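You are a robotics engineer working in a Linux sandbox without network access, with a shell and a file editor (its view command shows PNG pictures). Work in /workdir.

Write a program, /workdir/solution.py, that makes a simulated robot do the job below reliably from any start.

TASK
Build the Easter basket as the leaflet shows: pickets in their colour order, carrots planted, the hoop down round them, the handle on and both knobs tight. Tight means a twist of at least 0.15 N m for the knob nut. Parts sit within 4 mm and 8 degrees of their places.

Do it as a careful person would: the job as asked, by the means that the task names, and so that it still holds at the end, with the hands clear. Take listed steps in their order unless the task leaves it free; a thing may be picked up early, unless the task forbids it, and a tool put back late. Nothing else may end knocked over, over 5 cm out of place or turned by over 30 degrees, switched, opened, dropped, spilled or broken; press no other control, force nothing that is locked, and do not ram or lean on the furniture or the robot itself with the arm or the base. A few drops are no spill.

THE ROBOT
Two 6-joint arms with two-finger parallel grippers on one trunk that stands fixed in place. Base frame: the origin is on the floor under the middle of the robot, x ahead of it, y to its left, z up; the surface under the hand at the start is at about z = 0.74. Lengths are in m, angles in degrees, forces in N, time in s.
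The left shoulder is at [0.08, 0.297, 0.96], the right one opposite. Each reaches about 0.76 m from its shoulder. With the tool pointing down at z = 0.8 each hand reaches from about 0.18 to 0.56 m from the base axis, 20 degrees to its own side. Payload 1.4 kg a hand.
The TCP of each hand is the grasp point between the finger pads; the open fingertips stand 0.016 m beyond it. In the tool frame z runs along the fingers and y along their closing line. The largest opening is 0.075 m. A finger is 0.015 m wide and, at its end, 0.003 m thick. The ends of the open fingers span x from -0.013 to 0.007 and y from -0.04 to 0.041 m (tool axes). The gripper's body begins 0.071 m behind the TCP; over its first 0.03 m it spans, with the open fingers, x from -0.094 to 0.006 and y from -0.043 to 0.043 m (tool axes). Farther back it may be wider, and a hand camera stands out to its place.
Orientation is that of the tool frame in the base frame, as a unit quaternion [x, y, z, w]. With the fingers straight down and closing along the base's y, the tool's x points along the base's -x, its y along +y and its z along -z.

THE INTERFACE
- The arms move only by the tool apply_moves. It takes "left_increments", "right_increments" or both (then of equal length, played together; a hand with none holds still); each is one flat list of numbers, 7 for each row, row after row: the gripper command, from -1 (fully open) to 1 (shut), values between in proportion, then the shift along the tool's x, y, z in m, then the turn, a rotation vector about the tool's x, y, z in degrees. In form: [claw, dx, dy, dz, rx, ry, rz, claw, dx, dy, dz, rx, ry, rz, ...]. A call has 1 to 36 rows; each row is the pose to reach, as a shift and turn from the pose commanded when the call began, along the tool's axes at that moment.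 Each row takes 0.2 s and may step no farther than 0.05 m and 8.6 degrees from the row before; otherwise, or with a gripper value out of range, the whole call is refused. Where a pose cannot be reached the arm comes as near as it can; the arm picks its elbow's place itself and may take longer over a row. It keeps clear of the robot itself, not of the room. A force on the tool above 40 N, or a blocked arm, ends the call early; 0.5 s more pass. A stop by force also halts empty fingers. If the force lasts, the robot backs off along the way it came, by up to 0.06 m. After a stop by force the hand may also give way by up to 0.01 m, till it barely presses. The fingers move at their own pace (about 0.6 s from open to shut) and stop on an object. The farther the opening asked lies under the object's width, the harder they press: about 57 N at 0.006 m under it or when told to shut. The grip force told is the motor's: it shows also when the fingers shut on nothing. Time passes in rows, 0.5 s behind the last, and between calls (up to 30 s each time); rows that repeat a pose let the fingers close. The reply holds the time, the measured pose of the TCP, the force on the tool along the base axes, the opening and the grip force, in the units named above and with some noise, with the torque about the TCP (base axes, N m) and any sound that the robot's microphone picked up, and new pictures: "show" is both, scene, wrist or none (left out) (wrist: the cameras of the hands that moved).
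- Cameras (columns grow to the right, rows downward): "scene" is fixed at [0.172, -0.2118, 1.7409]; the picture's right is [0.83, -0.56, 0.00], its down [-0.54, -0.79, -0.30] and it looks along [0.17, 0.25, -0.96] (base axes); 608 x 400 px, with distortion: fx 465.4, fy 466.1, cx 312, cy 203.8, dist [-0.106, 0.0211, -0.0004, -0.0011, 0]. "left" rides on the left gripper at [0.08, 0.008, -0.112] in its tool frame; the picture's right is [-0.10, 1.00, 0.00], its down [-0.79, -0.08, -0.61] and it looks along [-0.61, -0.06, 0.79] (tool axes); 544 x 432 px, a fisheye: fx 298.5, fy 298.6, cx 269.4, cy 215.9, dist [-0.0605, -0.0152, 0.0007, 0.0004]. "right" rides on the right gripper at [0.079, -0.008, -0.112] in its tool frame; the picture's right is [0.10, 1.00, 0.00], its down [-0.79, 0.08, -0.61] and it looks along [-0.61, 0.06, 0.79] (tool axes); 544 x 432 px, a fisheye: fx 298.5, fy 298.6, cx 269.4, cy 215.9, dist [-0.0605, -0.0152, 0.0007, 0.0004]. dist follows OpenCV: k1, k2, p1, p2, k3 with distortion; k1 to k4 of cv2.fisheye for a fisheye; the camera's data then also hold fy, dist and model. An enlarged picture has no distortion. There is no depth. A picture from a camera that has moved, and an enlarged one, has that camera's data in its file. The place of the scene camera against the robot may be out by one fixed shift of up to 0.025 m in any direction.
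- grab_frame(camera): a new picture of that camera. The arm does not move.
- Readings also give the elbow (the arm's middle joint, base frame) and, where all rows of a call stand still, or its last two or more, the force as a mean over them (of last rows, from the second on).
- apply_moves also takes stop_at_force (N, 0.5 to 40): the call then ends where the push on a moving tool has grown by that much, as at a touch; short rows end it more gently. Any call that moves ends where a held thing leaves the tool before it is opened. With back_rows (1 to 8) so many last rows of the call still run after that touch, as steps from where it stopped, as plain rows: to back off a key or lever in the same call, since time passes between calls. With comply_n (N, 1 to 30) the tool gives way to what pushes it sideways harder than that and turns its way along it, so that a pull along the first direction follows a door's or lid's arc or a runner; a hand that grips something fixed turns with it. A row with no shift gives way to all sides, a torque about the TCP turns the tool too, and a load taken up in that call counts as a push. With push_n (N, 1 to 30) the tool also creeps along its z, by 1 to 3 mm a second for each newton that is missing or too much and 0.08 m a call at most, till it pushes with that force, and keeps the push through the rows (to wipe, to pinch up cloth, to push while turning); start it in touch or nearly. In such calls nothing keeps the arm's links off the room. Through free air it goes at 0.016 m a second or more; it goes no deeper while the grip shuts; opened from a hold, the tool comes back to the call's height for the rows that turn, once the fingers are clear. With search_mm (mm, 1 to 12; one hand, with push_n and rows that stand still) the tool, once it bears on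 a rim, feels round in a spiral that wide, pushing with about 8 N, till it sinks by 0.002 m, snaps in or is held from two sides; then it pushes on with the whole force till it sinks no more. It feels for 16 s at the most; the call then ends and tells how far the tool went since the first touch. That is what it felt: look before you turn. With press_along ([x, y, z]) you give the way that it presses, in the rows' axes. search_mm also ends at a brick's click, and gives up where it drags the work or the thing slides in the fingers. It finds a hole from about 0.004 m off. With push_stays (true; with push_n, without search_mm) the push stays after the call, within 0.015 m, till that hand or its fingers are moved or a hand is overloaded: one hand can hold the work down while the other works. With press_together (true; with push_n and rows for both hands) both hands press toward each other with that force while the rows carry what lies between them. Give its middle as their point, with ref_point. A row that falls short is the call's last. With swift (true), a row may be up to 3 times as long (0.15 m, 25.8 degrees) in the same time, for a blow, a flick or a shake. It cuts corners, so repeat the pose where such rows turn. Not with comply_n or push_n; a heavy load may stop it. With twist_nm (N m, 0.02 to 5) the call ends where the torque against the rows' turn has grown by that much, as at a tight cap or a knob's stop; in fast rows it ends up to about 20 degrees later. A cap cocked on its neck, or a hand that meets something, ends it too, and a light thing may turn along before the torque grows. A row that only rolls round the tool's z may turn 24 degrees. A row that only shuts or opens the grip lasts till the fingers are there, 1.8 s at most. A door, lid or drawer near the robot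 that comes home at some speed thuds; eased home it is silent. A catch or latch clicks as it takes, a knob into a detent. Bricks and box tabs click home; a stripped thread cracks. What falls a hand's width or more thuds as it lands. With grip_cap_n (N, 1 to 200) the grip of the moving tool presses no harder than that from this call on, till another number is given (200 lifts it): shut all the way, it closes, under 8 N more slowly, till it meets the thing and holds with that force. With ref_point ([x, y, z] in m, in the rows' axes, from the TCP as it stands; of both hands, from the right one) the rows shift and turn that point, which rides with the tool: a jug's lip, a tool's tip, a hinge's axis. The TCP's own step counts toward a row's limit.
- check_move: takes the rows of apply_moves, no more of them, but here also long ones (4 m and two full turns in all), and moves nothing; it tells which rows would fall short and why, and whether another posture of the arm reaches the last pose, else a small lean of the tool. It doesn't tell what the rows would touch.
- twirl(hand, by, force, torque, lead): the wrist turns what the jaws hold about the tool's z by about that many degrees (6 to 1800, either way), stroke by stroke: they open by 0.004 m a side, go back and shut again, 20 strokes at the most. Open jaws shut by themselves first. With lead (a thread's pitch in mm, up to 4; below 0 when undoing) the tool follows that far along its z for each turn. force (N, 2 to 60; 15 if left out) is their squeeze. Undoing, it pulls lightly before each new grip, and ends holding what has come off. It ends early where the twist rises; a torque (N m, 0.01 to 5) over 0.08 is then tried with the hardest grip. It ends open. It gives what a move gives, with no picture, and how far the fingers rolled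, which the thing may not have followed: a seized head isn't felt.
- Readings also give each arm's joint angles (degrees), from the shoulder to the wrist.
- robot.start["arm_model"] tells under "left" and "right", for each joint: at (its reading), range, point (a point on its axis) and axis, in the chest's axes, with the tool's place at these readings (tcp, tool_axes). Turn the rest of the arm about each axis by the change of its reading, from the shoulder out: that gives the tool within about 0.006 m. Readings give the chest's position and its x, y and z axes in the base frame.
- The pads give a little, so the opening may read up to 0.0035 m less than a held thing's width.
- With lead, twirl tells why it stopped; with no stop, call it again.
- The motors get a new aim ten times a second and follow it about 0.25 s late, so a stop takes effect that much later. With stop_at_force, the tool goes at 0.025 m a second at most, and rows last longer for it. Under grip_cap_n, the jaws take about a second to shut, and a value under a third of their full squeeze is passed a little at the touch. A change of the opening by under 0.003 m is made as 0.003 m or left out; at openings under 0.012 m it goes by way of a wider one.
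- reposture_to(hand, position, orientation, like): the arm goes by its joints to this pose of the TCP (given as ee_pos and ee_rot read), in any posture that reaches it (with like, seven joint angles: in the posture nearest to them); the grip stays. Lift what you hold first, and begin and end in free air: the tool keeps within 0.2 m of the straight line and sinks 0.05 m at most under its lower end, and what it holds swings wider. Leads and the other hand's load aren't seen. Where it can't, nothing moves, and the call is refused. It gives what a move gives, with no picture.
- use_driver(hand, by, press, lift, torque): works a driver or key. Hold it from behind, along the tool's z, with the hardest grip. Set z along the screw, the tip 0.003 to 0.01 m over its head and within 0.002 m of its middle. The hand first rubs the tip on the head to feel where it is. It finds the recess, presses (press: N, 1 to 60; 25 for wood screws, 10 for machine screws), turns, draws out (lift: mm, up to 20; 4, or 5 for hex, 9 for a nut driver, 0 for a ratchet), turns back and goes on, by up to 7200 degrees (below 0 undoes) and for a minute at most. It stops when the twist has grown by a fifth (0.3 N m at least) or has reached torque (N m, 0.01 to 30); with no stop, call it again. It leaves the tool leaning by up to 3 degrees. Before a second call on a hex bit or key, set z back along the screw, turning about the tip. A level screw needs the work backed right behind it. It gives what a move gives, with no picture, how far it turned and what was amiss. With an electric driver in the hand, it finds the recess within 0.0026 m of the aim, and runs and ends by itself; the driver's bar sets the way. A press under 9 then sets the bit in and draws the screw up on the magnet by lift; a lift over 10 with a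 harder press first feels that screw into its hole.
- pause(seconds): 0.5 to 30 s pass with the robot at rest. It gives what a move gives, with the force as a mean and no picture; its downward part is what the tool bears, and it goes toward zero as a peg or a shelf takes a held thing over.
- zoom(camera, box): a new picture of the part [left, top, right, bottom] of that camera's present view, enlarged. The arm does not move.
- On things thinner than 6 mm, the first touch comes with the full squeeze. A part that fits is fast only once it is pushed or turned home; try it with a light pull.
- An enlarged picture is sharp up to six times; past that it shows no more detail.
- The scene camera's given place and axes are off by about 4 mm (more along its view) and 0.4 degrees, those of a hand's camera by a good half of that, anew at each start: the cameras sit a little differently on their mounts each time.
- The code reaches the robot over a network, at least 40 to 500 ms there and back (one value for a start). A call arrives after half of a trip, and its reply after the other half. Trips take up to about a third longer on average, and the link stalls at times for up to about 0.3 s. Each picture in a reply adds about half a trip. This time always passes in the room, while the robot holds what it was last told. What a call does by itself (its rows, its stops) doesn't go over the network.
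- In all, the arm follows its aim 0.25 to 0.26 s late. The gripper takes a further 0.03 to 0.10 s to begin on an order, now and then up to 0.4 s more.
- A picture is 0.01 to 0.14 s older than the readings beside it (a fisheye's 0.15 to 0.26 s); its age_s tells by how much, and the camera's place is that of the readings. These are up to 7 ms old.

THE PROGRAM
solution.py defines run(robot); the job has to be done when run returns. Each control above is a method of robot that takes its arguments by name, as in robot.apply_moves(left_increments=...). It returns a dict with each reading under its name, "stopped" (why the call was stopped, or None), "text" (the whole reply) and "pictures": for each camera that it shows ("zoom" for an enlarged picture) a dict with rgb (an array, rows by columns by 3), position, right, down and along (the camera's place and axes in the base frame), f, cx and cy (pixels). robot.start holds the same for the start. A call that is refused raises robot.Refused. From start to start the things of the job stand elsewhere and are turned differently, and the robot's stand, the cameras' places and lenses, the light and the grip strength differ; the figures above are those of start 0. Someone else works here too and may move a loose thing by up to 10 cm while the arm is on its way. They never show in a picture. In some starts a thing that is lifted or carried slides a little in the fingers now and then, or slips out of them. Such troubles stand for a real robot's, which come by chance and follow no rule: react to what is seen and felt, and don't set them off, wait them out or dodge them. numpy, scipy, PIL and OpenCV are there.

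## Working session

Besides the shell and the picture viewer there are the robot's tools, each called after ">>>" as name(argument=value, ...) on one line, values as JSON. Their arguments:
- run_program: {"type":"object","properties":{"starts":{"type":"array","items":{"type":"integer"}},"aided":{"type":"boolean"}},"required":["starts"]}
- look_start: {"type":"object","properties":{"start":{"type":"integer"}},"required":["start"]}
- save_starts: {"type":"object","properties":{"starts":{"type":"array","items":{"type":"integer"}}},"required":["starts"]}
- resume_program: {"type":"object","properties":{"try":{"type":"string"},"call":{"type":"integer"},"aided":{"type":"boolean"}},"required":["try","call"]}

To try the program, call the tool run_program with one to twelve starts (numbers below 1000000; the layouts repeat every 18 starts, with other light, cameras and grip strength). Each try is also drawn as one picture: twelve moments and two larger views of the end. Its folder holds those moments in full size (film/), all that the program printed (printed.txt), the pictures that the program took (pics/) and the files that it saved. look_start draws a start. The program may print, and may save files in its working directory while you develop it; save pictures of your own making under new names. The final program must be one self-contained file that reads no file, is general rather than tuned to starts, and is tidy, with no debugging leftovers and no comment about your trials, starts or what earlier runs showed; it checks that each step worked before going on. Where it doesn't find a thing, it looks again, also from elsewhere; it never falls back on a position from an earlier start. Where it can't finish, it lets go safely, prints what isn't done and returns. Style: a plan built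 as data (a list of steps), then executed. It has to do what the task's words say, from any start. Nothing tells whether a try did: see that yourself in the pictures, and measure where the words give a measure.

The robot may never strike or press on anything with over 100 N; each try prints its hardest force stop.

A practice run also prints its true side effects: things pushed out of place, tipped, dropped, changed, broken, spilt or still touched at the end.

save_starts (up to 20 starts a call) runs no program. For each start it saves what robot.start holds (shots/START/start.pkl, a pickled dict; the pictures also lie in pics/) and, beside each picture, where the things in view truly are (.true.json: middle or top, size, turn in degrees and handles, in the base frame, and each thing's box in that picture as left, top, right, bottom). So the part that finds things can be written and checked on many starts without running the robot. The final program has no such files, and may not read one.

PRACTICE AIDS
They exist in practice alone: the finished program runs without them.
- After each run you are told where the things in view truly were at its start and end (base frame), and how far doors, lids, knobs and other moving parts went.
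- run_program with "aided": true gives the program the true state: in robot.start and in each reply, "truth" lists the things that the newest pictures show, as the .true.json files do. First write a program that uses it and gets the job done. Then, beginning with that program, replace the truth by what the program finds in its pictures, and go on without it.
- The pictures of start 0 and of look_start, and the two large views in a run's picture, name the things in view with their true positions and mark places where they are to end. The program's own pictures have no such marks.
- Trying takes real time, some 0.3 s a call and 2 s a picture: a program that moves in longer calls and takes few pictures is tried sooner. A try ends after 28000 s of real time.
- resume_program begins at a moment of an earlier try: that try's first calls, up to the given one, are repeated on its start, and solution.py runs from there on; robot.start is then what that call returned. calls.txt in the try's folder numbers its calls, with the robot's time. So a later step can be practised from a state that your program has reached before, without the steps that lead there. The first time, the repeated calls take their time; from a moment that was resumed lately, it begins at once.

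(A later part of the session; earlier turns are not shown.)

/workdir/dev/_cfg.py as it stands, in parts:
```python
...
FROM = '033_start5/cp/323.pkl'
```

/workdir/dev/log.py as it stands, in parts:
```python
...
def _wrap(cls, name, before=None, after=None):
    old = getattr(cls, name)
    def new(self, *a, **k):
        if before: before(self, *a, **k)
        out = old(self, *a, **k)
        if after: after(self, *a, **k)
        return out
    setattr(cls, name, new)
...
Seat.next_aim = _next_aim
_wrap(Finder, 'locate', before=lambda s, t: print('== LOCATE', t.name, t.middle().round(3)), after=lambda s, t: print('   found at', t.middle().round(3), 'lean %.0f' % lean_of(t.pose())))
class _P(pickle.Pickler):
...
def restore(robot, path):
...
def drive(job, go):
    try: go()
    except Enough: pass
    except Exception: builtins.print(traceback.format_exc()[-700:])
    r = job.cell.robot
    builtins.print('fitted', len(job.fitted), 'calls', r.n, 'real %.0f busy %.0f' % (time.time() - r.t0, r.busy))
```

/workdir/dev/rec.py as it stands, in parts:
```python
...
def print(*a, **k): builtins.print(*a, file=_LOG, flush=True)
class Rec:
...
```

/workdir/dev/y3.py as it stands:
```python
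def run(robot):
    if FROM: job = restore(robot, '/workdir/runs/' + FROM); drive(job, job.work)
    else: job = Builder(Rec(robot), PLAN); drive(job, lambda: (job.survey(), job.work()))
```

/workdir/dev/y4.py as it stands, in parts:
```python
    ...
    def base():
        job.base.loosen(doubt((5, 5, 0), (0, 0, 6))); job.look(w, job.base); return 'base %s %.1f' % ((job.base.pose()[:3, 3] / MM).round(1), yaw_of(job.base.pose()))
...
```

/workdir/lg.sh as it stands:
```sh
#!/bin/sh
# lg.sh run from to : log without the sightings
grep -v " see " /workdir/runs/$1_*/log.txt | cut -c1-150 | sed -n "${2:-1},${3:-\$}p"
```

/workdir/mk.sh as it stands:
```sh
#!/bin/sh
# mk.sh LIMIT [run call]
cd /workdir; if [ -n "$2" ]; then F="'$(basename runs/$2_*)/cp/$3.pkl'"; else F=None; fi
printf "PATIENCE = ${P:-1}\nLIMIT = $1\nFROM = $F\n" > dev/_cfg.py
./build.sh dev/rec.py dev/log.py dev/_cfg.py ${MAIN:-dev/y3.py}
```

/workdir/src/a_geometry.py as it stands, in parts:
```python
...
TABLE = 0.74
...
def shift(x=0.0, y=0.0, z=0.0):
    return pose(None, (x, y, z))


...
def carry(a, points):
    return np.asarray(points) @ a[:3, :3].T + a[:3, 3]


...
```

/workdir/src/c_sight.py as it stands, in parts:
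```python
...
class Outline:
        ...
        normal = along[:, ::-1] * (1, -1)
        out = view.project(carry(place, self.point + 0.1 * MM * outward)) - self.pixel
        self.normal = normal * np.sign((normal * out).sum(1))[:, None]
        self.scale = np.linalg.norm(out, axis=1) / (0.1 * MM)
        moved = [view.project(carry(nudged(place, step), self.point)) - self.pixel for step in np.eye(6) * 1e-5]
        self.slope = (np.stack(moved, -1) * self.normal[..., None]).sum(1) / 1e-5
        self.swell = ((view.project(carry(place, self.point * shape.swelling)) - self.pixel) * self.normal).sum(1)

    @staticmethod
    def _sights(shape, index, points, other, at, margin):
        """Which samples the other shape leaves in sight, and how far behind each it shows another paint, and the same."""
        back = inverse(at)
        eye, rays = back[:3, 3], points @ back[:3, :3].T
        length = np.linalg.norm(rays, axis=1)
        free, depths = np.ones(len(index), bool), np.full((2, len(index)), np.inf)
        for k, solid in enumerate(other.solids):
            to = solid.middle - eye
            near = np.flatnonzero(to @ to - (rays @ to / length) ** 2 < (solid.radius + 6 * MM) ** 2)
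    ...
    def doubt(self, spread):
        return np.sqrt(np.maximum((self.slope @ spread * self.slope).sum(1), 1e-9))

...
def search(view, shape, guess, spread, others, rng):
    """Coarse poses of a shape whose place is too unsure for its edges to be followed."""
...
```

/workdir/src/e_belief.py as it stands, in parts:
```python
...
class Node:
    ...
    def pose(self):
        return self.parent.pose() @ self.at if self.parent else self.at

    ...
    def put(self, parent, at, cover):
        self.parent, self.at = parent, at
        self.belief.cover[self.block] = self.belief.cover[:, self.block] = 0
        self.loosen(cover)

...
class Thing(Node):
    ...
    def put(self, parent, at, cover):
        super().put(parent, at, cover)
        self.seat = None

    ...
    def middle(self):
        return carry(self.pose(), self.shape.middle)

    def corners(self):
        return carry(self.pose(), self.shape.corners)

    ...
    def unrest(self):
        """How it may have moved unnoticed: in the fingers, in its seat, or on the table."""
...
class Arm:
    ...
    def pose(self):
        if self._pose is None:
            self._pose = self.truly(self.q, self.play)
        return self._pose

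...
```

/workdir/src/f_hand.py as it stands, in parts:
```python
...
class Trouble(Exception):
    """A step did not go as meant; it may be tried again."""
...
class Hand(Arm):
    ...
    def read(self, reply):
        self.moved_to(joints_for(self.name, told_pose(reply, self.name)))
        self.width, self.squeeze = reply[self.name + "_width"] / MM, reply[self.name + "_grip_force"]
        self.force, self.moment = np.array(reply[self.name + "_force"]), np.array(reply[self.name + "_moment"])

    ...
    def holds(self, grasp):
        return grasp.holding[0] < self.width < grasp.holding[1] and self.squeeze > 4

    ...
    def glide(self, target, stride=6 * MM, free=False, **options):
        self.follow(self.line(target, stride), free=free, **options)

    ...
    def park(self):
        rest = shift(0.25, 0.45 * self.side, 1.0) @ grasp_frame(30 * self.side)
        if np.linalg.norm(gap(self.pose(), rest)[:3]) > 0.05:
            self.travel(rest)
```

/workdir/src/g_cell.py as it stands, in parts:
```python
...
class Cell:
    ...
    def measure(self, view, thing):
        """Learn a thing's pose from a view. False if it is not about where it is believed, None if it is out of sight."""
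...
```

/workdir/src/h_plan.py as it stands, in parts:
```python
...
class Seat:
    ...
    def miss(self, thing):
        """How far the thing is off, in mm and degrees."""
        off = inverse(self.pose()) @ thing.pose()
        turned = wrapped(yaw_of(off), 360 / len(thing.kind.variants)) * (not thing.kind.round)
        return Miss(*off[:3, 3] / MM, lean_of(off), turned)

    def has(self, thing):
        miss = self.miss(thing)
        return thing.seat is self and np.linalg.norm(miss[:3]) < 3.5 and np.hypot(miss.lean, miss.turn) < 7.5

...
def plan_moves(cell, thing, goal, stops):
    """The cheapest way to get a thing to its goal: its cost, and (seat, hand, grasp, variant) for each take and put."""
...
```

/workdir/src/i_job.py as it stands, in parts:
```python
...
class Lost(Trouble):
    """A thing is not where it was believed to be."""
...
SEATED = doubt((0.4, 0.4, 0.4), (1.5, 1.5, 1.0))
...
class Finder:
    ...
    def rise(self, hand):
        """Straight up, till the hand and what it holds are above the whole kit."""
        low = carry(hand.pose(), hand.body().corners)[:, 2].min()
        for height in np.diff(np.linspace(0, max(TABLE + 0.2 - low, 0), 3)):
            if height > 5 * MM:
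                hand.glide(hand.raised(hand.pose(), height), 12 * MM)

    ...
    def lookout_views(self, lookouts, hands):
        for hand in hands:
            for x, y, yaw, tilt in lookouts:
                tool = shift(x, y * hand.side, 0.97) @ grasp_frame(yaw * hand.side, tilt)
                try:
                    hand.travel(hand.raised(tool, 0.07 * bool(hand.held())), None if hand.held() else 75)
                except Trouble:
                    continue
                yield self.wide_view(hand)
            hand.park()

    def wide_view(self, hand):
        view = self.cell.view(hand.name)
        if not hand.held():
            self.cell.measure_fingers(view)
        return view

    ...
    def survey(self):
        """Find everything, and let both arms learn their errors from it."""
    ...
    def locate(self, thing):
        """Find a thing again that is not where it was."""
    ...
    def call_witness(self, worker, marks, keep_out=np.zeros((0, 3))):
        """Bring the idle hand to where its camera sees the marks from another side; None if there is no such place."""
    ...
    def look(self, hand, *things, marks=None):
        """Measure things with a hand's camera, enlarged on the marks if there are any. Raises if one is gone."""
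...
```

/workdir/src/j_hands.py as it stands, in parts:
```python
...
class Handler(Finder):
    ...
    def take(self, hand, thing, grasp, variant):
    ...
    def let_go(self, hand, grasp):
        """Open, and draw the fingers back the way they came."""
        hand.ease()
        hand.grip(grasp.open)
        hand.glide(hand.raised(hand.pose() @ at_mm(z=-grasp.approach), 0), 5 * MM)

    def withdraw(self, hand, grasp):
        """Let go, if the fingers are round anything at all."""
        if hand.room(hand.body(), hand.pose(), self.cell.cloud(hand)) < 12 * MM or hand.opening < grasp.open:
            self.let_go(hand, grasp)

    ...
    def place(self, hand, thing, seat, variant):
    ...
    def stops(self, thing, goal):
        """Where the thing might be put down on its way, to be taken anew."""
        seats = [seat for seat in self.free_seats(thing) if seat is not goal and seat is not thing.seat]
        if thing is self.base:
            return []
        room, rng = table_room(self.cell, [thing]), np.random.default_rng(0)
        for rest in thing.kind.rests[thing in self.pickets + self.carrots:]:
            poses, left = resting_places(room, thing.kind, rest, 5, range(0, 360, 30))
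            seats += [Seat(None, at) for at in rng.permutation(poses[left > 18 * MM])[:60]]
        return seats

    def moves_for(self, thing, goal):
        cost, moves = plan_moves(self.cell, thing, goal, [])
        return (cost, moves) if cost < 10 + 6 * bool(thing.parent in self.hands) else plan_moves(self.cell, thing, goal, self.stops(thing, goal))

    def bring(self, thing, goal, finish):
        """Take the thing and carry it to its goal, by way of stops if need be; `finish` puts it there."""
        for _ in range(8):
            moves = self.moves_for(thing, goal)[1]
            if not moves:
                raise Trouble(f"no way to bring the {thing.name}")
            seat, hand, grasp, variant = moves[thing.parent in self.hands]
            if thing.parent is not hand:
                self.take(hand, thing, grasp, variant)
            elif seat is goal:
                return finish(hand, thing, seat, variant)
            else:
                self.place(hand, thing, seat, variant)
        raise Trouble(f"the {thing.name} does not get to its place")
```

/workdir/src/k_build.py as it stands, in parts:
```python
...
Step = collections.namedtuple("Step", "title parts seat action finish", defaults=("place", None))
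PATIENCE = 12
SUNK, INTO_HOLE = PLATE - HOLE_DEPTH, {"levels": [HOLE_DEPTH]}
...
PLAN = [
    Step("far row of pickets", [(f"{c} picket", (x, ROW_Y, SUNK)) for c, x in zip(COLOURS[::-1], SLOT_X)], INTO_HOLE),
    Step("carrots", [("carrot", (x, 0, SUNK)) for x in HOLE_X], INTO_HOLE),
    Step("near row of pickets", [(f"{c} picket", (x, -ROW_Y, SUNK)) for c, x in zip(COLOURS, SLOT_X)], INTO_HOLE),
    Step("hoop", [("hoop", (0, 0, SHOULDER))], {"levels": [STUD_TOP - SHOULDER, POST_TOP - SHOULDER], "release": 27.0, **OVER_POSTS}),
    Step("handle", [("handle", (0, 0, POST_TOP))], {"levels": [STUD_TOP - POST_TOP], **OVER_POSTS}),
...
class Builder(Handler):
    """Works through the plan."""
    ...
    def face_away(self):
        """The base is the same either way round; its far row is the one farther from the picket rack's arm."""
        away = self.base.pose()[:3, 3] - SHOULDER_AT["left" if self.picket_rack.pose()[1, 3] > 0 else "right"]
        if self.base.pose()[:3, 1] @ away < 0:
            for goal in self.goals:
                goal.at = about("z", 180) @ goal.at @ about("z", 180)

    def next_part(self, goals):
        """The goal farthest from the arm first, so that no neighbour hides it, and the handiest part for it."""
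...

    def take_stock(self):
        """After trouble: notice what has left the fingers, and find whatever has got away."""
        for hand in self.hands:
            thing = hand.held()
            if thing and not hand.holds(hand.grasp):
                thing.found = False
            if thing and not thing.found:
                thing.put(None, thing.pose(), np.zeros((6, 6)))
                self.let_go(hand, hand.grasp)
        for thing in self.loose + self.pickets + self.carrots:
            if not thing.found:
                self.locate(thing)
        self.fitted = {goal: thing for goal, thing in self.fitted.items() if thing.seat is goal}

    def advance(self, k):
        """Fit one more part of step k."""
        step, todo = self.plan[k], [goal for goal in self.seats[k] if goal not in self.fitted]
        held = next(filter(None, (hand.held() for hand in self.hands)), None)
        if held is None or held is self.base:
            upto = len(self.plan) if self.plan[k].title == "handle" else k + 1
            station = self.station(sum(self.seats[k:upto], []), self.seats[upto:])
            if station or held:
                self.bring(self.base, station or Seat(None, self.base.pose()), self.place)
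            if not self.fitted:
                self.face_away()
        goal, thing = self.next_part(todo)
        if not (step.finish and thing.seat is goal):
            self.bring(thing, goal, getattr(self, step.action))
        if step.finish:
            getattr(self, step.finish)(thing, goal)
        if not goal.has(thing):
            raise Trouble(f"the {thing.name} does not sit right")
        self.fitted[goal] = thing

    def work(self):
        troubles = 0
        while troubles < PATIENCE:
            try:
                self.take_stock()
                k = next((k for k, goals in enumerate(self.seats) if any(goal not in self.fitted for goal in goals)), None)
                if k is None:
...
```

```bash
cd /workdir; ./lg.sh 035 | sed 's/  */ /g' | cut -c1-130 | sed -n 9,50p; grep -E "stroke|==|FITT|BLOCK" runs/035*/log.txt | cut -c1-100; tail -3 runs/035*/log.txt
```

```text
[334] t564 r glide z31.4 err [ 1.6 0.9 1. -0.1 -0.1 0. ] F [ 0.1 0.5 -2.7] M [ 0.01 -0.03 -0.05] w 25.8 56.8
== LOWER right knob nut base [ 0.369 -0.085 0.884]
[336] t572 r travel [ 0.369 -0.086 0.926] err [-0.1 -0.7 1.9 0.5 -0.2 0.2] F [-1.1 0.1 1.3] M [-0.06 0. -0.03] w 25.8 56.9
[338] t577 l travel [0.255 0.018 0.967] err [-0.8 0.4 -0.8 -0.1 0. 0. ] F [ 2.4 -0.5 2.3] M [ 0.06 0.06 -0.07] w 74.5 0.0
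[339] t578 r glide z182.9 err [-0.2 -0.1 -1.2 -0.1 0.2 -0.1] F [-1.6 -0.2 0.7] M [ 0. 0.01 -0.02] w 25.8 57.1
[342] t580 r glide z161.7 err [-0. 0.2 5.2 0.2 -0. -0.2] F [3.2 4.7 7.5] M [-0.26 0.08 0.01] w 25.8 57.0
 miss [-0.3 -0.2 6. 0.6 0. ]
[345] t584 r sweep 13 err [-0. -0.2 -0. 0. -0. -0.7] F [1.2 3. 8. ] M [ 0. -0.06 0.08] w 25.8 56.6
 stroke 75 h 5.8 base [389.7 -10.5] 74.2
[347] t586 r grip 41 F [-2.1 -0.7 -0.6] M [0.04 0.01 0. ] w 40.6 0.1
[348] t588 r glide z201.8 err [-0.1 0.2 -0.7 -0. -0.1 -0.3] F [ 0.5 -1. -2.4] M [ 0.06 -0.03 -0.01] w 40.6 0.0
== TIGHTEN right tilt 5
[349] t594 l travel [0.25 0.45 1. ] err [ 1.5 0.5 -1. 0.1 0.1 0.1] F [-3.6 -3.4 -1.9] M [ 0.05 -0.04 0.03] w 74.5 0.0
[350] t598 r travel [ 0.371 -0.089 0.944] err [-0.3 -0.5 1.9 0.2 -0. 0.1] F [3.1 2.2 1. ] M [-0.02 -0.07 -0.02] w 40.6 0.1
[352] t600 r glide z186.9 err [ 1.1 1.1 -0.4 0.2 0. 0.1] F [ 0.7 -0.1 2. ] M [0. 0.05 0.06] w 40.6 0.0
[354] t602 r glide z169.2 err [-0.6 0.5 -1.4 -0.3 0. -0.3] F [ 0.5 -1.2 -0.3] M [0.03 0.03 0.03] w 40.6 0.1
[356] t604 r glide z169.3 err [-0.4 -0.9 -0.6 -0.3 0.1 -0.1] F [-0.4 1. -1.6] M [0.04 0.03 0.03] w 40.6 0.1
[357] t604 r grip 0 F [-0.6 0.8 -0.5] M [-0.08 0.07 0.04] w 25.8 57.3
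[358] t610 r sweep 26 err [ 0.4 -2. -1.5 0.2 -0.4 0. ] F [4. 1.6 8.6] M [-0.14 0.24 0.07] w 25.8 57.1
 stroke 165 h 5.5 base [389.6 -9.5] 74.4
[360] t612 r grip 41 F [-1. -0.3 -0.5] M [-0.03 0. -0.02] w 40.6 0.2
[363] t616 r sweep 12 err [ 0.3 0.5 -0.8 -0. -0.1 -0.1] F [2.6 2.3 0.8] M [-0.01 -0.08 -0.02] w 40.6 0.1
[365] t618 r glide z169.1 err [ 0.1 0.3 -0.6 -0.1 0. -0. ] F [5. 2. 0.2] M [0.04 0.02 0.03] w 40.6 0.1
[366] t619 r grip 0 F [ 2.9 0.4 -0.1] M [-0.03 0.09 0.03] w 25.8 56.9
[367] t625 r sweep 26 err [ 0. -1.8 -1.5 0.3 -0.4 -0.1] F [2.2 0.8 9. ] M [ 0. -0.03 0.02] w 25.8 56.9
 stroke 165 h 5.3 base [389.4 -10.3] 74.1
[369] t627 r grip 41 F [1.8 1.6 0.8] M [ 0.03 0.03 -0.03] w 40.6 0.0
[372] t631 r sweep 12 err [-0.2 -0.4 0.2 -0.1 0. -0.1] F [ 3.3 2.1 -0.6] M [-0.02 -0.01 0. ] w 40.6 0.1
[374] t632 r grip 0 F [1.4 0.8 0.4] M [-0.05 -0.01 -0.06] w 25.5 57.0
[375] t638 r sweep 26 err [ 0.1 -1.2 -1.4 0.3 -0.2 -0.2] F [2.9 2.5 8.8] M [-0.03 -0.04 0.04] w 25.5 56.6
 stroke 165 h 4.9 base [389.5 -10.4] 74.1
[377] t640 r grip 41 F [-0.3 -1.6 -0.9] M [ 0.01 0.03 -0.04] w 40.6 0.1
[380] t644 r sweep 12 err [ 0.6 1.5 0.2 0.2 -0.1 -0.2] F [2.1 0.3 0.1] M [ 0.03 -0.03 -0.04] w 40.6 0.2
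[382] t646 r glide z168.3 err [ 0.4 0.3 0.2 -0. 0.1 0.2] F [2. 2. 0.3] M [ 0.02 -0.03 0.01] w 40.6 0.1
[383] t647 r grip 0 F [ 1. 0.8 -0.2] M [ 0.04 -0.02 -0.03] w 25.5 56.7
[384] t653 r sweep 26 err [ 0.3 -1.6 -1.4 0.4 -0.4 -0.2] F [2.7 1.6 8.9] M [-0.01 0.04 0.04] w 25.5 57.1
 stroke 165 h 4.5 base [386.5 -9.9] 76.0
[386] t655 r grip 41 F [-1.3 -0.9 -1.2] M [ 0.04 -0.02 -0.03] w 40.6 0.0
[389] t659 r sweep 12 err [-0.5 0.6 0. -0.1 -0.2 -0.2] F [2. 1.3 0. ] M [ 0.02 -0.05 -0.04] w 40.6 0.1
[391] t660 r grip 0 F [2.5 1.6 0.2] M [-0.04 0.02 -0.1 ] w 25.8 57.2
[392] t667 r sweep 26 err [-0.4 -1.4 -1.6 0.5 -0.4 -0.2] F [2.8 2.5 9.2] M [-0.11 0.19 0.06] w 25.8 56.5
 stroke 165 h 4.0 base [385.8 -9.9] 76.6
== TAKE right knob nut tilt 5 [ 0.363 -0.156  0.739]
== LOWER right knob nut base [ 0.369 -0.085  0.884]
   stroke 75 h 5.8 base [389.7 -10.5] 74.2
== TIGHTEN right tilt 5
   stroke 165 h 5.5 base [389.6  -9.5] 74.4
   stroke 165 h 5.3 base [389.4 -10.3] 74.1
   stroke 165 h 4.9 base [389.5 -10.4] 74.1
   stroke 165 h 4.5 base [386.5  -9.9] 76.0
   stroke 165 h 4.0 base [385.8  -9.9] 76.6
   stroke 165 h 3.6 base [386.3 -10.1] 76.0
   stroke 165 h 3.2 base [384.2 -10. ] 77.8
   stroke 165 h 2.8 base [382.8 -10. ] 78.8
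   stroke 165 h 2.3 base [382.6 -10.7] 77.7
   stroke 165 h 1.9 base [381.  -11.3] 78.9
   stroke 165 h 1.4 base [378.6 -11.2] 80.2
   stroke 165 h 0.9 base [381.4 -12.2] 78.3
   stroke 165 h 0.5 base [380.6 -11.9] 78.9
FITTED ('knob nut', array([-0.3, -0.2,  0.5,  0.2, -0. ]))
== TAKE left knob nut tilt 10 [0.287 0.026 0.739]
== LOWER left knob nut base [0.421 0.058 0.884]
   stroke 75 h 5.8 base [393.2 -13.5] 69.6
== TIGHTEN left tilt 5
   stroke 165 h 5.2 base [393.8 -14.5] 70.3
   stroke 165 h 4.9 base [392.5 -13.7] 69.0
   stroke 165 h 4.5 base [392.1 -12.6] 68.8
   stroke 165 h 4.1 base [394.7 -13. ] 70.2
   stroke 165 h 3.7 base [393.6 -12.5] 69.3
   stroke 165 h 3.3 base [393.8 -11.3] 69.5
   stroke 165 h 2.8 base [396.3 -12. ] 71.3
   stroke 165 h 2.4 base [396.2 -11.6] 71.2
   stroke 165 h 1.9 base [395.4 -10.9] 70.5
   stroke 165 h 1.4 base [397.4 -11.9] 72.1
   stroke 165 h 0.9 base [396.5 -10.8] 70.9
   stroke 165 h 0.5 base [396.8 -10.1] 70.9
   stroke 165 h 0.2 base [399.3 -10.7] 72.6
FITTED ('knob nut', array([-0. , -0. ,  0.2,  0.2,  0. ]))
[636] t1064 l grip 41  F [-0.4 -0.8  0.1] M [ 0.02  0.02 -0.01] w 40.6 0.2
[637] t1066 l glide z197.5 err [ 0.   0.5 -2.7  0.3  0.3 -0.1] F [-0.3 -0.3 -1.4] M [-0.05 -0.03  0.04] w 40.6 0.1
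FITTED ('knob nut', array([-0. , -0. ,  0.2,  0.2,  0. ]))
```

```bash
cd /workdir && ./lg.sh 035 | sed 's/  */ /g' | grep -E "sweep [3-9] |stroke" | sed 's/err.*F /F /' | tail -42 | cut -c1-80 | awk '{printf "%s%s", $0, (NR%2?"  |  ":"\n")}'
```

```text
[468] t786 r sweep 6 F [-2.9 -1.5 8.3] M [0.03 0.13 0.07] w 25.5 57.3  |  [469] t788 r sweep 6 F [ 0. 1.2 12.8] M [-0.05 -0.14 0.08] w 25.5 57.4
[470] t790 r sweep 6 F [ 0.9 -0.4 8.2] M [ 0.22 -0.1 0.08] w 25.5 56.7  |  [471] t792 r sweep 6 F [2.4 1.9 9.1] M [ 0.19 -0.04 0.27] w 25.5 57.4
[472] t793 r sweep 4 F [1.9 1.1 8.9] M [ 0.17 -0.06 0.37] w 25.5 57.3  |   stroke 165 h 0.5 base [380.6 -11.9] 78.9
 stroke 75 h 5.8 base [393.2 -13.5] 69.6  |   stroke 165 h 5.2 base [393.8 -14.5] 70.3
 stroke 165 h 4.9 base [392.5 -13.7] 69.0  |   stroke 165 h 4.5 base [392.1 -12.6] 68.8
 stroke 165 h 4.1 base [394.7 -13. ] 70.2  |   stroke 165 h 3.7 base [393.6 -12.5] 69.3
 stroke 165 h 3.3 base [393.8 -11.3] 69.5  |   stroke 165 h 2.8 base [396.3 -12. ] 71.3
 stroke 165 h 2.4 base [396.2 -11.6] 71.2  |   stroke 165 h 1.9 base [395.4 -10.9] 70.5
[591] t999 l sweep 6 F [ 1.6 -1. 8.8] M [ 0.03 -0.34 0.07] w 25.5 56.9  |  [592] t1001 l sweep 5 F [ 0.8 -1. 9.2] M [-0.11 -0.45 0.03] w 25.5 57.0
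 stroke 165 h 1.4 base [397.4 -11.9] 72.1  |  [601] t1011 l sweep 6 F [-2.4 1.3 9.1] M [0.3 0.08 0.02] w 25.8 57.1
[602] t1013 l sweep 6 F [-4.4 3.2 8.4] M [-0.01 -0.2 0.07] w 25.8 56.8  |  [603] t1015 l sweep 6 F [-1.2 1.8 9. ] M [0.09 0.08 0.03] w 25.8 56.9
[604] t1017 l sweep 6 F [ 2. -1.8 9.3] M [0.08 0.07 0.07] w 25.8 57.1  |  [605] t1019 l sweep 6 F [ 3.4 -2.4 9.1] M [0.09 0.16 0.08] w 25.8 56.9
[606] t1021 l sweep 6 F [ 1.1 -1.5 10.2] M [-0.03 -0.49 0.03] w 25.8 56.9  |  [607] t1023 l sweep 6 F [ 0.7 -0.9 8.5] M [-0.13 -0.42 0.04] w 25.8 57.0
 stroke 165 h 0.9 base [396.5 -10.8] 70.9  |  [615] t1032 l sweep 6 F [-1. 1.2 8.6] M [-0.12 -0.15 0.05] w 25.5 57.2
[616] t1034 l sweep 6 F [-2.5 1.6 8.3] M [0.1 0.07 0.07] w 25.5 57.5  |  [617] t1036 l sweep 6 F [-3.6 3.7 9. ] M [-0.19 -0.14 0.08] w 25.5 56.9
[618] t1037 l sweep 6 F [ 2. -1.7 9.4] M [0.04 0.05 0.05] w 25.5 56.9  |  [619] t1039 l sweep 6 F [ 2. -1.5 9.8] M [-0.04 -0.07 0.04] w 25.5 57.0
[620] t1041 l sweep 6 F [1.6 0.1 7.7] M [-0.12 -0.18 0.01] w 25.5 57.7  |  [621] t1043 l sweep 6 F [ 3. -2.9 8.4] M [0.19 0.32 0.08] w 25.5 57.0
 stroke 165 h 0.5 base [396.8 -10.1] 70.9  |  [629] t1052 l sweep 6 F [-3.2 2.4 7.8] M [-0.01 -0.14 0.07] w 25.8 57.0
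[630] t1054 l sweep 6 F [-2.4 1.3 7.8] M [0.29 0.15 0.09] w 25.8 56.7  |  [631] t1056 l sweep 6 F [-4. 3. 8.1] M [ 0.03 -0.2 0.06] w 25.8 56.8
[632] t1058 l sweep 6 F [-3.8 2.6 7.9] M [ 0.03 -0.25 0.05] w 25.8 57.2  |  [633] t1060 l sweep 6 F [ 0.6 -0.1 8.5] M [ 0. -0.3 0.11] w 25.8 56.9
[634] t1062 l sweep 6 F [ 1.3 -1.6 10. ] M [-0.04 -0.23 0.34] w 25.8 56.9  |   stroke 165 h 0.2 base [399.3 -10.7] 72.6
```

View /workdir/runs/035_start5/film.png

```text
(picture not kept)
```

```bash
cd /workdir && python3 - <<'EOF'
import sys; sys.path.insert(0,'dev'); from ed import sub
s = open('src/k_build.py').read()
a = s.index('    def take_stock(')
s = s[:a] + '''    def take_stock(self):
        """After trouble: notice what has left the fingers, and find whatever has got away."""
        for hand in self.hands:
            thing = hand.held()
            if thing and not hand.holds(hand.grasp):
                thing.found = False
                thing.put(None, thing.pose(), np.zeros((6, 6)))
                self.let_go(hand, hand.grasp)
            elif thing and not thing.found:
                self.feel_for(hand, thing)
        for thing in self.loose + self.pickets + self.carrots:
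            if not thing.found:
                self.locate(thing)
        self.fitted = {goal: thing for goal, thing in self.fitted.items() if goal.has(thing)}

    def advance(self, k):
        """Fit one more part of step k."""
        step, todo = self.plan[k], [goal for goal in self.seats[k] if goal not in self.fitted]
        held = next(filter(None, (hand.held() for hand in self.hands)), None)
        if held is None or held is self.base:
            upto = len(self.plan) if step.title == "handle" else k + 1
            station = self.station(sum(self.seats[k:upto], []), self.seats[upto:])
            if station or held:
                self.bring(self.base, station or self.spare_place(held), self.place)
            if not self.fitted:
                self.face_away()
        elif held.kind not in [goal.kind for goal in todo]:
            self.bring(held, self.spare_place(held), self.place)
        goal, thing = self.next_part(todo)
        if not (step.finish and thing.seat is goal):
            self.bring(thing, goal, getattr(self, step.action))
        if step.finish:
            getattr(self, step.finish)(thing, goal)
        if not goal.has(thing):
            raise Trouble(f"the {thing.name} does not sit right")
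        self.fitted[goal] = thing

    def inspect(self):
        """Look the basket over, and doubt each part that no view confirms."""
        verdicts = {thing: [] for thing in self.fitted.values()}
        for other in self.hands:
            hand = self.call_witness(other, carry(self.base.pose(), [(0, 0, 0.19)]))
            if hand:
                self.look(hand, self.base)
                view = self.cell.view(hand.name, self.base.corners())
                for thing, seen in verdicts.items():
                    seen.append(self.cell.measure(view, thing))
            if all(True in seen for seen in verdicts.values()):
                break
        for thing, seen in verdicts.items():
            if False in seen and True not in seen:
                raise Lost(thing)

    def undone(self):
        return [k for k, goals in enumerate(self.seats) if any(goal not in self.fitted for goal in goals)]

    def work(self):
        """Do the steps in their order, each checked before the next, trying again after trouble."""
        troubles, checked, record = 0, -1, 0
        while troubles < PATIENCE and checked < len(self.plan):
            try:
                if checked < 0:
                    self.survey()
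                    checked = 0
                self.take_stock()
                k = min(self.undone(), default=len(self.plan))
                if checked < k:
                    self.inspect()
                    checked = k if all(goal.has(thing) for goal, thing in self.fitted.items()) else checked
                else:
                    checked = k
                    self.advance(k)
                if len(self.fitted) > record:
                    troubles, record = 0, len(self.fitted)
            except Trouble as trouble:
                troubles += 1
                print(f"Trying again: {trouble}.")

    def stand_back(self):
        """Put down what is held, and take the hands away."""
        for hand in self.hands:
            thing = hand.held()
            with contextlib.suppress(Trouble):
                if thing:
                    self.bring(thing, self.spare_place(thing), self.place)
            with contextlib.suppress(Trouble):
                if hand.held():
                    hand.glide(shift(z=TABLE - thing.corners()[:, 2].min()) @ hand.pose(), stop_at_force=8)
            with contextlib.suppress(Trouble):
                if hand.held():
                    thing.put(None, thing.pose(), SEATED)
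                    self.let_go(hand, hand.grasp)
                hand.park()
'''
s = s.replace("PATIENCE = 12", "PATIENCE = 8")
open('src/k_build.py', 'w').write(s)
open('src/z_main.py', 'w').write('''

def run(robot):
    builder = Builder(robot, PLAN)
    try:
        builder.work()
    except Exception as error:
        print(f"Stopped by {error!r}.")
    builder.stand_back()
    undone = [PLAN[k].title for k in builder.undone()]
    print(f"Not done: {', '.join(undone)}." if undone else "The basket is built.")
''')
sub('j', '''    def moves_for(self, thing, goal):''', '''    def spare_place(self, thing):
        """The nearest place at which a held thing can be put down."""
        for seat in sorted(self.stops(thing, None), key=lambda seat: np.linalg.norm(seat.pose()[:3, 3] - thing.middle())):
            if plan_moves(self.cell, thing, seat, [])[1]:
                return seat
        raise Trouble(f"no room for the {thing.name}")

    def moves_for(self, thing, goal):''')
sub('j', '''        if thing is self.base:
            return []
''', '')
sub('j', '''        return (cost, moves) if cost < 10 + 6 * bool(thing.parent in self.hands) else plan_moves(self.cell, thing, goal, self.stops(thing, goal))
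''', '''        if cost < 10 + 6 * (thing.parent in self.hands) or moves and thing is self.base:
            return cost, moves
        return plan_moves(self.cell, thing, goal, self.stops(thing, goal))
''')
sub('j', '''            if thing.parent is not hand:
                self.take(hand, thing, grasp, variant)
            elif seat is goal:
                return finish(hand, thing, seat, variant)
            else:
                self.place(hand, thing, seat, variant)
''', '''            if thing.parent is not hand:
                self.take(hand, thing, grasp, variant)
            elif seat is goal:
                return finish(hand, thing, seat, variant)
            else:
                self.place(hand, thing, seat, variant)
''')
sub('j', '''        except Trouble:
            self.withdraw(hand, grasp)
            raise
''', '''        except Trouble:
            grasp.cost += 0.7 * thing.found
            self.withdraw(hand, grasp)
            raise
''')
sub('j', '''    @staticmethod
    def jostle(''', '''    def feel_for(self, hand, thing):
        """A thing is still in the fingers, but not as it was: measure it there anew."""
        self.rise(hand)
        view, before = self.wide_view(hand), thing.at
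        for wider in (4, 16):
            thing.put(hand, before, thing.unrest() * wider + doubt(1, 2))
            if self.cell.measure(view, thing):
                break
        else:
            thing.put(hand, before, thing.unrest())
        thing.found = True

    @staticmethod
    def jostle(''')
sub('dev/log.py', "_wrap(Finder, 'locate'", "_wrap(Builder, 'inspect', before=lambda s: print('== INSPECT'), after=lambda s: print('   worst', np.abs([g.miss(t) for g, t in s.fitted.items()]).max(0).round(1)))\n_wrap(Finder, 'locate'")
open('dev/y3.py', 'w').write('''def run(robot):
    if FROM: job = restore(robot, '/workdir/runs/' + FROM)
    else: job = Builder(Rec(robot), PLAN)
    drive(job, lambda: (job.work(), job.stand_back()))
''')
sub('k', "troubles, checked, record = 0, -1, 0", "troubles, checked, record = 0, 0, 0")
sub('k', '''                if checked < 0:
                    self.survey()
                    checked = 0
''', '''                if not self.cell.backdrop.found:
                    self.survey()
''')
EOF
cat > tr.sh <<'EOF'
#!/bin/sh
# tr.sh NNN... : the outline of runs
for r in "$@"; do d=$(ls -d /workdir/runs/${r}_*); echo "$(basename $d): $(python3 - $d <<'PY'
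import sys,re
out=[];n=0
for l in open(sys.argv[1]+'/log.txt'):
    m=re.search(r'\[(\d+)\]',l[:12]); n=int(m[1]) if m else n
    if l.startswith('== TAKE'): w=l.split(); out.append(w[2][0]+':'+w[3][:4]+('*' if 'rough' in l else ''))
    elif 'BLOCKED' in l:
        k=l.split()[1]
        if k!='1': out.pop()
        out.append('b'+k)
    elif l.startswith('== LOWER') and ' base [' not in l: out.append('>stop')
    elif l.startswith('== TIGHTEN'): out.append('T'+l.split()[2][0])
    elif l.startswith('== LOCATE'): out.append('LOC')
    elif l.startswith('Trying'): out.append('!!%d(%s)'%(n,l[14:80].strip()))
    elif l.startswith('FITTED'): out.append('+')
print(' '.join(out).replace(' +','+'), '| calls', n)
PY
)"; done
EOF
chmod +x tr.sh; P=4 ./mk.sh 99; free -m | head -2
```

```text
               total        used        free      shared  buff/cache   available
Mem:            3984         360        3582          13         264        3623
```

>>> run_program(starts=[0,2,3,4,8,11])

```text
start 0: the program ran to its end; ended at 868 s after 497 calls; force stops 0; side effects: none; picture: runs/036_start0/film.png
truly, at the start (base frame, m): basket base middle [0.502, -0.021, 0.816], turned 167.0 degrees; pink picket middle [0.472, 0.298, 0.791], turned -92.0 degrees; yellow picket middle [0.426, 0.248, 0.791], turned -92.0 degrees; blue picket middle [0.384, 0.301, 0.791], turned -92.0 degrees; lilac picket middle [0.516, 0.297, 0.791], turned -92.0 degrees; lilac picket middle [0.47, 0.246, 0.791], turned -92.0 degrees; blue picket middle [0.428, 0.3, 0.791], turned -92.0 degrees; yellow picket middle [0.382, 0.249, 0.791], turned -92.0 degrees; pink picket middle [0.514, 0.245, 0.791], turned -92.0 degrees; felt carrot middle [0.264, 0.226, 0.798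], turned -96.0 degrees; felt carrot middle [0.258, 0.171, 0.798], turned -96.0 degrees; felt carrot middle [0.253, 0.115, 0.798], turned -96.0 degrees; basket hoop middle [0.487, -0.214, 0.747], turned -142.0 degrees; basket handle middle [0.332, -0.064, 0.757], turned 73.0 degrees; knob nut middle [0.299, -0.285, 0.752], turned -61.0 degrees; knob nut middle [0.382, 0.107, 0.752], turned 103.0 degrees
truly, at the end (base frame, m): basket base middle [0.503, -0.022, 0.816], turned 167.0 degrees; pink picket middle [0.558, 0.013, 0.791], turned -13.0 degrees; yellow picket middle [0.478, -0.06, 0.791], turned -12.0 degrees; blue picket middle [0.497, 0.024, 0.791], turned 167.0 degrees; lilac picket middle [0.539, -0.074, 0.791], turned -12.0 degrees; lilac picket middle [0.466, 0.029, 0.792], turned -12.0 degrees; blue picket middle [0.509, -0.067, 0.791], turned -13.0 degrees; yellow picket middle [0.527, 0.017, 0.791], turned 168.0 degrees; pink picket middle [0.448, -0.051, 0.791], turned -13.0 degrees; felt carrot middle [0.542, -0.03, 0.798], turned -28.0 degrees; felt carrot middle [0.503, -0.022, 0.798], turned -25.0 degrees; felt carrot middle [0.463, -0.013, 0.798], turned -72.0 degrees; basket hoop middle [0.502, -0.022, 0.84], turned 167.0 degrees; basket handle middle [0.332, -0.064, 0.757], turned 73.0 degrees; knob nut middle [0.299, -0.285, 0.752], turned -61.0 degrees; knob nut middle [0.382, 0.107, 0.752], turned 103.0 degrees
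fitted 11 calls 497 real 813 busy 725

start 2: the program ran to its end; ended at 499 s after 258 calls; force stops 0; side effects: none; picture: runs/036_start2/film.png
truly, at the start (base frame, m): basket base middle [0.41, -0.078, 0.816], turned 100.0 degrees; pink picket middle [0.504, 0.174, 0.791], turned -83.0 degrees; yellow picket middle [0.467, 0.117, 0.791], turned -83.0 degrees; blue picket middle [0.417, 0.163, 0.791], turned -83.0 degrees; lilac picket middle [0.548, 0.18, 0.791], turned -83.0 degrees; lilac picket middle [0.511, 0.123, 0.791], turned -83.0 degrees; blue picket middle [0.461, 0.169, 0.791], turned -83.0 degrees; yellow picket middle [0.423, 0.112, 0.791], turned -83.0 degrees; pink picket middle [0.554, 0.128, 0.791], turned -83.0 degrees; felt carrot middle [0.21, 0.152, 0.798], turned -86.0 degrees; felt carrot middle [0.214, 0.096, 0.798], turned -86.0 degrees; felt carrot middle [0.217, 0.04, 0.798], turned -86.0 degrees; basket hoop middle [0.447, -0.302, 0.747], turned -171.0 degrees; basket handle middle [0.216, -0.133, 0.757], turned 66.0 degrees; knob nut middle [0.537, -0.027, 0.752], turned 85.0 degrees; knob nut middle [0.241, -0.36, 0.752], turned 80.0 degrees
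truly, at the end (base frame, m): basket base middle [0.408, -0.077, 0.816], turned 98.0 degrees; pink picket middle [0.46, -0.116, 0.791], turned -82.0 degrees; yellow picket middle [0.467, 0.117, 0.791], turned -83.0 degrees; blue picket middle [0.45, -0.055, 0.791], turned -82.0 degrees; lilac picket middle [0.548, 0.18, 0.791], turned -83.0 degrees; lilac picket middle [0.446, -0.024, 0.791], turned -82.0 degrees; blue picket middle [0.461, 0.169, 0.791], turned -83.0 degrees; yellow picket middle [0.453, -0.086, 0.791], turned -82.0 degrees; pink picket middle [0.554, 0.128, 0.791], turned -83.0 degrees; felt carrot middle [0.217, 0.04, 0.798], turned 134.0 degrees; felt carrot middle [0.404, -0.076, 0.798], turned 11.0 degrees; felt carrot middle [0.398, -0.034, 0.798], turned 53.0 degrees; basket hoop middle [0.447, -0.302, 0.747], turned -171.0 degrees; basket handle middle [0.216, -0.133, 0.757], turned 66.0 degrees; knob nut middle [0.537, -0.027, 0.752], turned 85.0 degrees; knob nut middle [0.241, -0.36, 0.752], turned 80.0 degrees
fitted 6 calls 258 real 473 busy 416

start 3: the program ran to its end; ended at 569 s after 309 calls; force stops 0; side effects: none; picture: runs/036_start3/film.png
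truly, at the start (base frame, m): basket base middle [0.428, -0.063, 0.816], turned -88.0 degrees; pink picket middle [0.467, 0.14, 0.791], turned -99.0 degrees; yellow picket middle [0.415, 0.095, 0.791], turned -99.0 degrees; blue picket middle [0.38, 0.153, 0.791], turned -99.0 degrees; lilac picket middle [0.51, 0.133, 0.791], turned -99.0 degrees; lilac picket middle [0.459, 0.089, 0.791], turned -99.0 degrees; blue picket middle [0.423, 0.147, 0.791], turned -99.0 degrees; yellow picket middle [0.372, 0.102, 0.791], turned -99.0 degrees; pink picket middle [0.502, 0.082, 0.791], turned -99.0 degrees; felt carrot middle [0.262, 0.07, 0.798], turned -95.0 degrees; felt carrot middle [0.258, 0.015, 0.798], turned -95.0 degrees; felt carrot middle [0.253, -0.041, 0.798], turned -95.0 degrees; basket hoop middle [0.461, -0.304, 0.747], turned 125.0 degrees; basket handle middle [0.208, 0.219, 0.757], turned -89.0 degrees; knob nut middle [0.529, -0.163, 0.752], turned -40.0 degrees; knob nut middle [0.226, -0.172, 0.752], turned 103.0 degrees
truly, at the end (base frame, m): basket base middle [0.429, -0.063, 0.816], turned -87.0 degrees; pink picket middle [0.474, -0.107, 0.791], turned -87.0 degrees; yellow picket middle [0.415, 0.095, 0.791], turned -99.0 degrees; blue picket middle [0.469, -0.045, 0.791], turned -87.0 degrees; lilac picket middle [0.469, -0.015, 0.791], turned -87.0 degrees; lilac picket middle [0.459, 0.089, 0.791], turned -99.0 degrees; blue picket middle [0.423, 0.147, 0.791], turned -99.0 degrees; yellow picket middle [0.475, -0.077, 0.791], turned -87.0 degrees; pink picket middle [0.502, 0.082, 0.791], turned -99.0 degrees; felt carrot middle [0.431, -0.103, 0.798], turned -72.0 degrees; felt carrot middle [0.431, -0.067, 0.798], turned -35.0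 degrees; felt carrot middle [0.416, -0.026, 0.812], turned 33.0 degrees; basket hoop middle [0.461, -0.304, 0.747], turned 125.0 degrees; basket handle middle [0.208, 0.219, 0.757], turned -89.0 degrees; knob nut middle [0.529, -0.163, 0.752], turned -40.0 degrees; knob nut middle [0.226, -0.172, 0.752], turned 103.0 degrees
fitted 6 calls 309 real 545 busy 489

start 4: the program ran to its end; ended at 427 s after 273 calls; force stops 0; side effects: none; picture: runs/036_start4/film.png
truly, at the start (base frame, m): basket base middle [0.549, 0.055, 0.816], turned -81.0 degrees; pink picket middle [0.566, 0.301, 0.791], turned -89.0 degrees; yellow picket middle [0.523, 0.248, 0.791], turned -89.0 degrees; blue picket middle [0.478, 0.3, 0.791], turned -89.0 degrees; lilac picket middle [0.61, 0.301, 0.791], turned -89.0 degrees; lilac picket middle [0.567, 0.249, 0.791], turned -89.0 degrees; blue picket middle [0.522, 0.3, 0.791], turned -89.0 degrees; yellow picket middle [0.479, 0.248, 0.791], turned -89.0 degrees; pink picket middle [0.611, 0.249, 0.791], turned -89.0 degrees; felt carrot middle [0.355, 0.264, 0.798], turned -100.0 degrees; felt carrot middle [0.345, 0.209, 0.798], turned -100.0 degrees; felt carrot middle [0.336, 0.153, 0.798], turned -100.0 degrees; basket hoop middle [0.45, -0.167, 0.747], turned 72.0 degrees; basket handle middle [0.421, 0.102, 0.757], turned -91.0 degrees; knob nut middle [0.638, -0.08, 0.752], turned 84.0 degrees; knob nut middle [0.334, 0.047, 0.752], turned 33.0 degrees
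truly, at the end (base frame, m): basket base middle [0.508, 0.1, 0.816], turned -91.0 degrees; pink picket middle [0.551, 0.053, 0.791], turned -90.0 degrees; yellow picket middle [0.551, 0.085, 0.791], turned 89.0 degrees; blue picket middle [0.551, 0.115, 0.791], turned -91.0 degrees; lilac picket middle [0.61, 0.301, 0.791], turned -89.0 degrees; lilac picket middle [0.552, 0.146, 0.791], turned -91.0 degrees; blue picket middle [0.522, 0.3, 0.791], turned -89.0 degrees; yellow picket middle [0.479, 0.248, 0.791], turned -89.0 degrees; pink picket middle [0.611, 0.249, 0.791], turned -89.0 degrees; felt carrot middle [0.274, 0.239, 0.75], turned -32.0 degrees; felt carrot middle [0.508, 0.06, 0.798], turned -45.0 degrees; felt carrot middle [0.509, 0.1, 0.798], turned -29.0 degrees; basket hoop middle [0.45, -0.167, 0.747], turned 72.0 degrees; basket handle middle [0.421, 0.102, 0.757], turned -91.0 degrees; knob nut middle [0.638, -0.08, 0.752], turned 84.0 degrees; knob nut middle [0.334, 0.047, 0.752], turned 33.0 degrees
fitted 6 calls 273 real 422 busy 368

start 8: the program ran to its end; ended at 235 s after 135 calls; force stops 0; side effects: none; picture: runs/036_start8/film.png
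truly, at the start (base frame, m): basket base middle [0.491, 0.006, 0.816], turned 77.0 degrees; pink picket middle [0.516, 0.252, 0.791], turned -90.0 degrees; yellow picket middle [0.472, 0.2, 0.791], turned -90.0 degrees; blue picket middle [0.428, 0.252, 0.791], turned -90.0 degrees; lilac picket middle [0.56, 0.252, 0.791], turned -90.0 degrees; lilac picket middle [0.516, 0.2, 0.791], turned -90.0 degrees; blue picket middle [0.472, 0.252, 0.791], turned -90.0 degrees; yellow picket middle [0.428, 0.2, 0.791], turned -90.0 degrees; pink picket middle [0.56, 0.2, 0.791], turned -90.0 degrees; felt carrot middle [0.363, 0.224, 0.798], turned -90.0 degrees; felt carrot middle [0.363, 0.168, 0.798], turned -90.0 degrees; felt carrot middle [0.363, 0.112, 0.798], turned -90.0 degrees; basket hoop middle [0.448, -0.224, 0.747], turned 96.0 degrees; basket handle middle [0.36, -0.05, 0.757], turned -92.0 degrees; knob nut middle [0.285, 0.11, 0.752], turned 67.0 degrees; knob nut middle [0.304, -0.141, 0.752], turned -101.0 degrees
truly, at the end (base frame, m): basket base middle [0.466, 0.033, 0.816], turned 90.0 degrees; pink picket middle [0.425, 0.048, 0.791], turned -90.0 degrees; yellow picket middle [0.472, 0.2, 0.791], turned -90.0 degrees; blue picket middle [0.423, 0.017, 0.791], turned -90.0 degrees; lilac picket middle [0.56, 0.252, 0.791], turned -90.0 degrees; lilac picket middle [0.423, -0.014, 0.791], turned -89.0 degrees; blue picket middle [0.472, 0.252, 0.791], turned -90.0 degrees; yellow picket middle [0.428, 0.2, 0.791], turned -90.0 degrees; pink picket middle [0.56, 0.2, 0.791], turned -90.0 degrees; felt carrot middle [0.363, 0.224, 0.798], turned -90.0 degrees; felt carrot middle [0.363, 0.168, 0.798], turned -90.0 degrees; felt carrot middle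 [0.363, 0.112, 0.798], turned -90.0 degrees; basket hoop middle [0.448, -0.224, 0.747], turned 96.0 degrees; basket handle middle [0.36, -0.05, 0.757], turned -92.0 degrees; knob nut middle [0.285, 0.11, 0.752], turned 67.0 degrees; knob nut middle [0.304, -0.141, 0.752], turned -101.0 degrees
fitted 2 calls 135 real 237 busy 200

start 11: the program ran to its end; ended at 642 s after 371 calls; force stops 0; side effects: none; picture: runs/036_start11/film.png
truly, at the start (base frame, m): basket base middle [0.522, 0.031, 0.816], turned -166.0 degrees; pink picket middle [0.533, 0.219, 0.791], turned -82.0 degrees; yellow picket middle [0.497, 0.162, 0.791], turned -82.0 degrees; blue picket middle [0.446, 0.206, 0.791], turned -82.0 degrees; lilac picket middle [0.577, 0.226, 0.791], turned -82.0 degrees; lilac picket middle [0.541, 0.168, 0.791], turned -82.0 degrees; blue picket middle [0.49, 0.213, 0.791], turned -82.0 degrees; yellow picket middle [0.454, 0.155, 0.791], turned -82.0 degrees; pink picket middle [0.585, 0.174, 0.791], turned -82.0 degrees; felt carrot middle [0.355, 0.256, 0.798], turned -90.0 degrees; felt carrot middle [0.355, 0.2, 0.798], turned -90.0 degrees; felt carrot middle [0.355, 0.144, 0.798], turned -90.0 degrees; basket hoop middle [0.475, -0.178, 0.747], turned 111.0 degrees; basket handle middle [0.333, -0.176, 0.757], turned 94.0 degrees; knob nut middle [0.618, -0.199, 0.752], turned 157.0 degrees; knob nut middle [0.311, 0.076, 0.752], turned -144.0 degrees
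truly, at the end (base frame, m): basket base middle [0.405, -0.003, 0.816], turned -179.0 degrees; pink picket middle [0.359, -0.046, 0.791], turned 1.0 degrees; yellow picket middle [0.497, 0.161, 0.791], turned -81.0 degrees; blue picket middle [0.421, -0.045, 0.791], turned 1.0 degrees; lilac picket middle [0.452, -0.048, 0.791], turned 1.0 degrees; lilac picket middle [0.54, 0.168, 0.791], turned -81.0 degrees; blue picket middle [0.489, 0.213, 0.791], turned -81.0 degrees; yellow picket middle [0.391, -0.046, 0.791], turned 1.0 degrees; pink picket middle [0.584, 0.175, 0.791], turned -81.0 degrees; felt carrot middle [0.446, -0.002, 0.798], turned -45.0 degrees; felt carrot middle [0.324, 0.326, 0.749], turned 158.0 degrees; felt carrot middle [0.365, -0.003, 0.798], turned 2.0 degrees; basket hoop middle [0.475, -0.178, 0.747], turned 111.0 degrees; basket handle middle [0.333, -0.176, 0.757], turned 94.0 degrees; knob nut middle [0.618, -0.199, 0.752], turned 157.0 degrees; knob nut middle [0.311, 0.076, 0.752], turned -144.0 degrees
fitted 6 calls 371 real 626 busy 544
```

```bash
cd /workdir; sed -i 's|for r in "$@"; do d=$(ls -d /workdir/runs/${r}_\*);|for d in /workdir/runs/$1_start${2:-*}; do|' tr.sh; sed -i 's|/workdir/runs/$1_\*/log.txt \| cut -c1-150|/workdir/runs/$1*/log.txt \| sed "s/  */ /g" \| cut -c1-135|' lg.sh; cat > lg.sh <<'EOF'
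#!/bin/sh
# lg.sh RUN START FROM TO [see]: the log between these calls
awk -v a=$3 -v b=$4 '{ if (match(substr($0,1,10), /\[[0-9]+\]/)) n=substr($0,RSTART+1,RLENGTH-2)+0; if (n>=a && n<=b) print }' /workdir/runs/$1_start$2/log.txt | if [ -z "$5" ]; then grep -v " see "; else grep -v "rack share"; fi | sed 's/  */ /g; s/ M \[[^]]*\]//; s/\[ /[/g; s/ \]/]/g' | cut -c1-140
EOF
./tr.sh 036
```

```text
036_start0: l:lila+ l:blue b6+ l:yell b2+ l:pink b2+ l:carr b9+ l:carr+ l:carr >stop l:carr !!233(no free way.) l:carr b1+ LOC l:carr+ l:pink b2+ l:yell b1+ l:blue+ l:lila b1+ l:carr+ r:hoop !!406(the hoop is not where it was.) LOC r:hoop b1 b2 !!441(the hoop stops short of its seat.) b1 !!458(the hoop stops short of its seat.) b2 !!477(the hoop stops short of its seat.) | calls 497
036_start11: l:lila !!37(the lilac picket stops short of its seat.) b6+ l:base >stop l:blue+ l:yell+ l:pink+ l:carr b2 !!172(the carrot does not sit right.) l:carr b2+ l:carr+ l:carr !!239(the carrot does not sit right.) l:carr >stop b2 l:carr >stop l:carr+ l:carr+ l:carr >stop b6 !!364(out of reach.) !!364(no way to bring the carrot.) !!364(no way to bring the carrot.) !!364(no way to bring the carrot.) | calls 371
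036_start2: l:pink+ l:yell b1+ l:blue b3+ l:lila b1+ l:carr+ l:carr b3+ l:carr b1+ r:carr !!226(the carrot is not where it was.) b3 !!246(the carrot stops short of its seat.) !!246(no way to bring the carrot.) !!246(no way to bring the carrot.) >stop | calls 258
036_start3: l:pink b2+ l:yell+ l:blue+ l:lila+ l:carr b6+ l:carr b2 !!174(the carrot does not sit right.) l:carr !!196(the carrot does not sit right.) l:carr b3+ l:carr b3 !!257(the left arm stopped: it fell short.) l:carr b1 !!282(the carrot stops short of its seat.) !!289(the carrot stops short of its seat.) !!296(the carrot stops short of its seat.) | calls 309
036_start4: l:base >stop l:pink+ l:yell+ l:blue+ l:lila+ l:carr b6 !!161(the carrot does not sit right.) l:carr b3+ l:carr b1+ l:carr >stop b10 !!265(the carrot stops short of its seat.) !!265(no way to bring the carrot.) !!265(no way to bring the carrot.) !!265(no way to bring the carrot.) | calls 273
036_start8: l:pink b5 !!55(no way to bring the pink picket.) l:base >stop l:lila !!92(the lilac picket stops short of its seat.) b4+ l:blue+ !!134(no way to bring the yellow picket.) !!134(no way to bring the yellow picket.) !!134(no way to bring the yellow picket.) !!134(no way to bring the yellow picket.) | calls 135
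```

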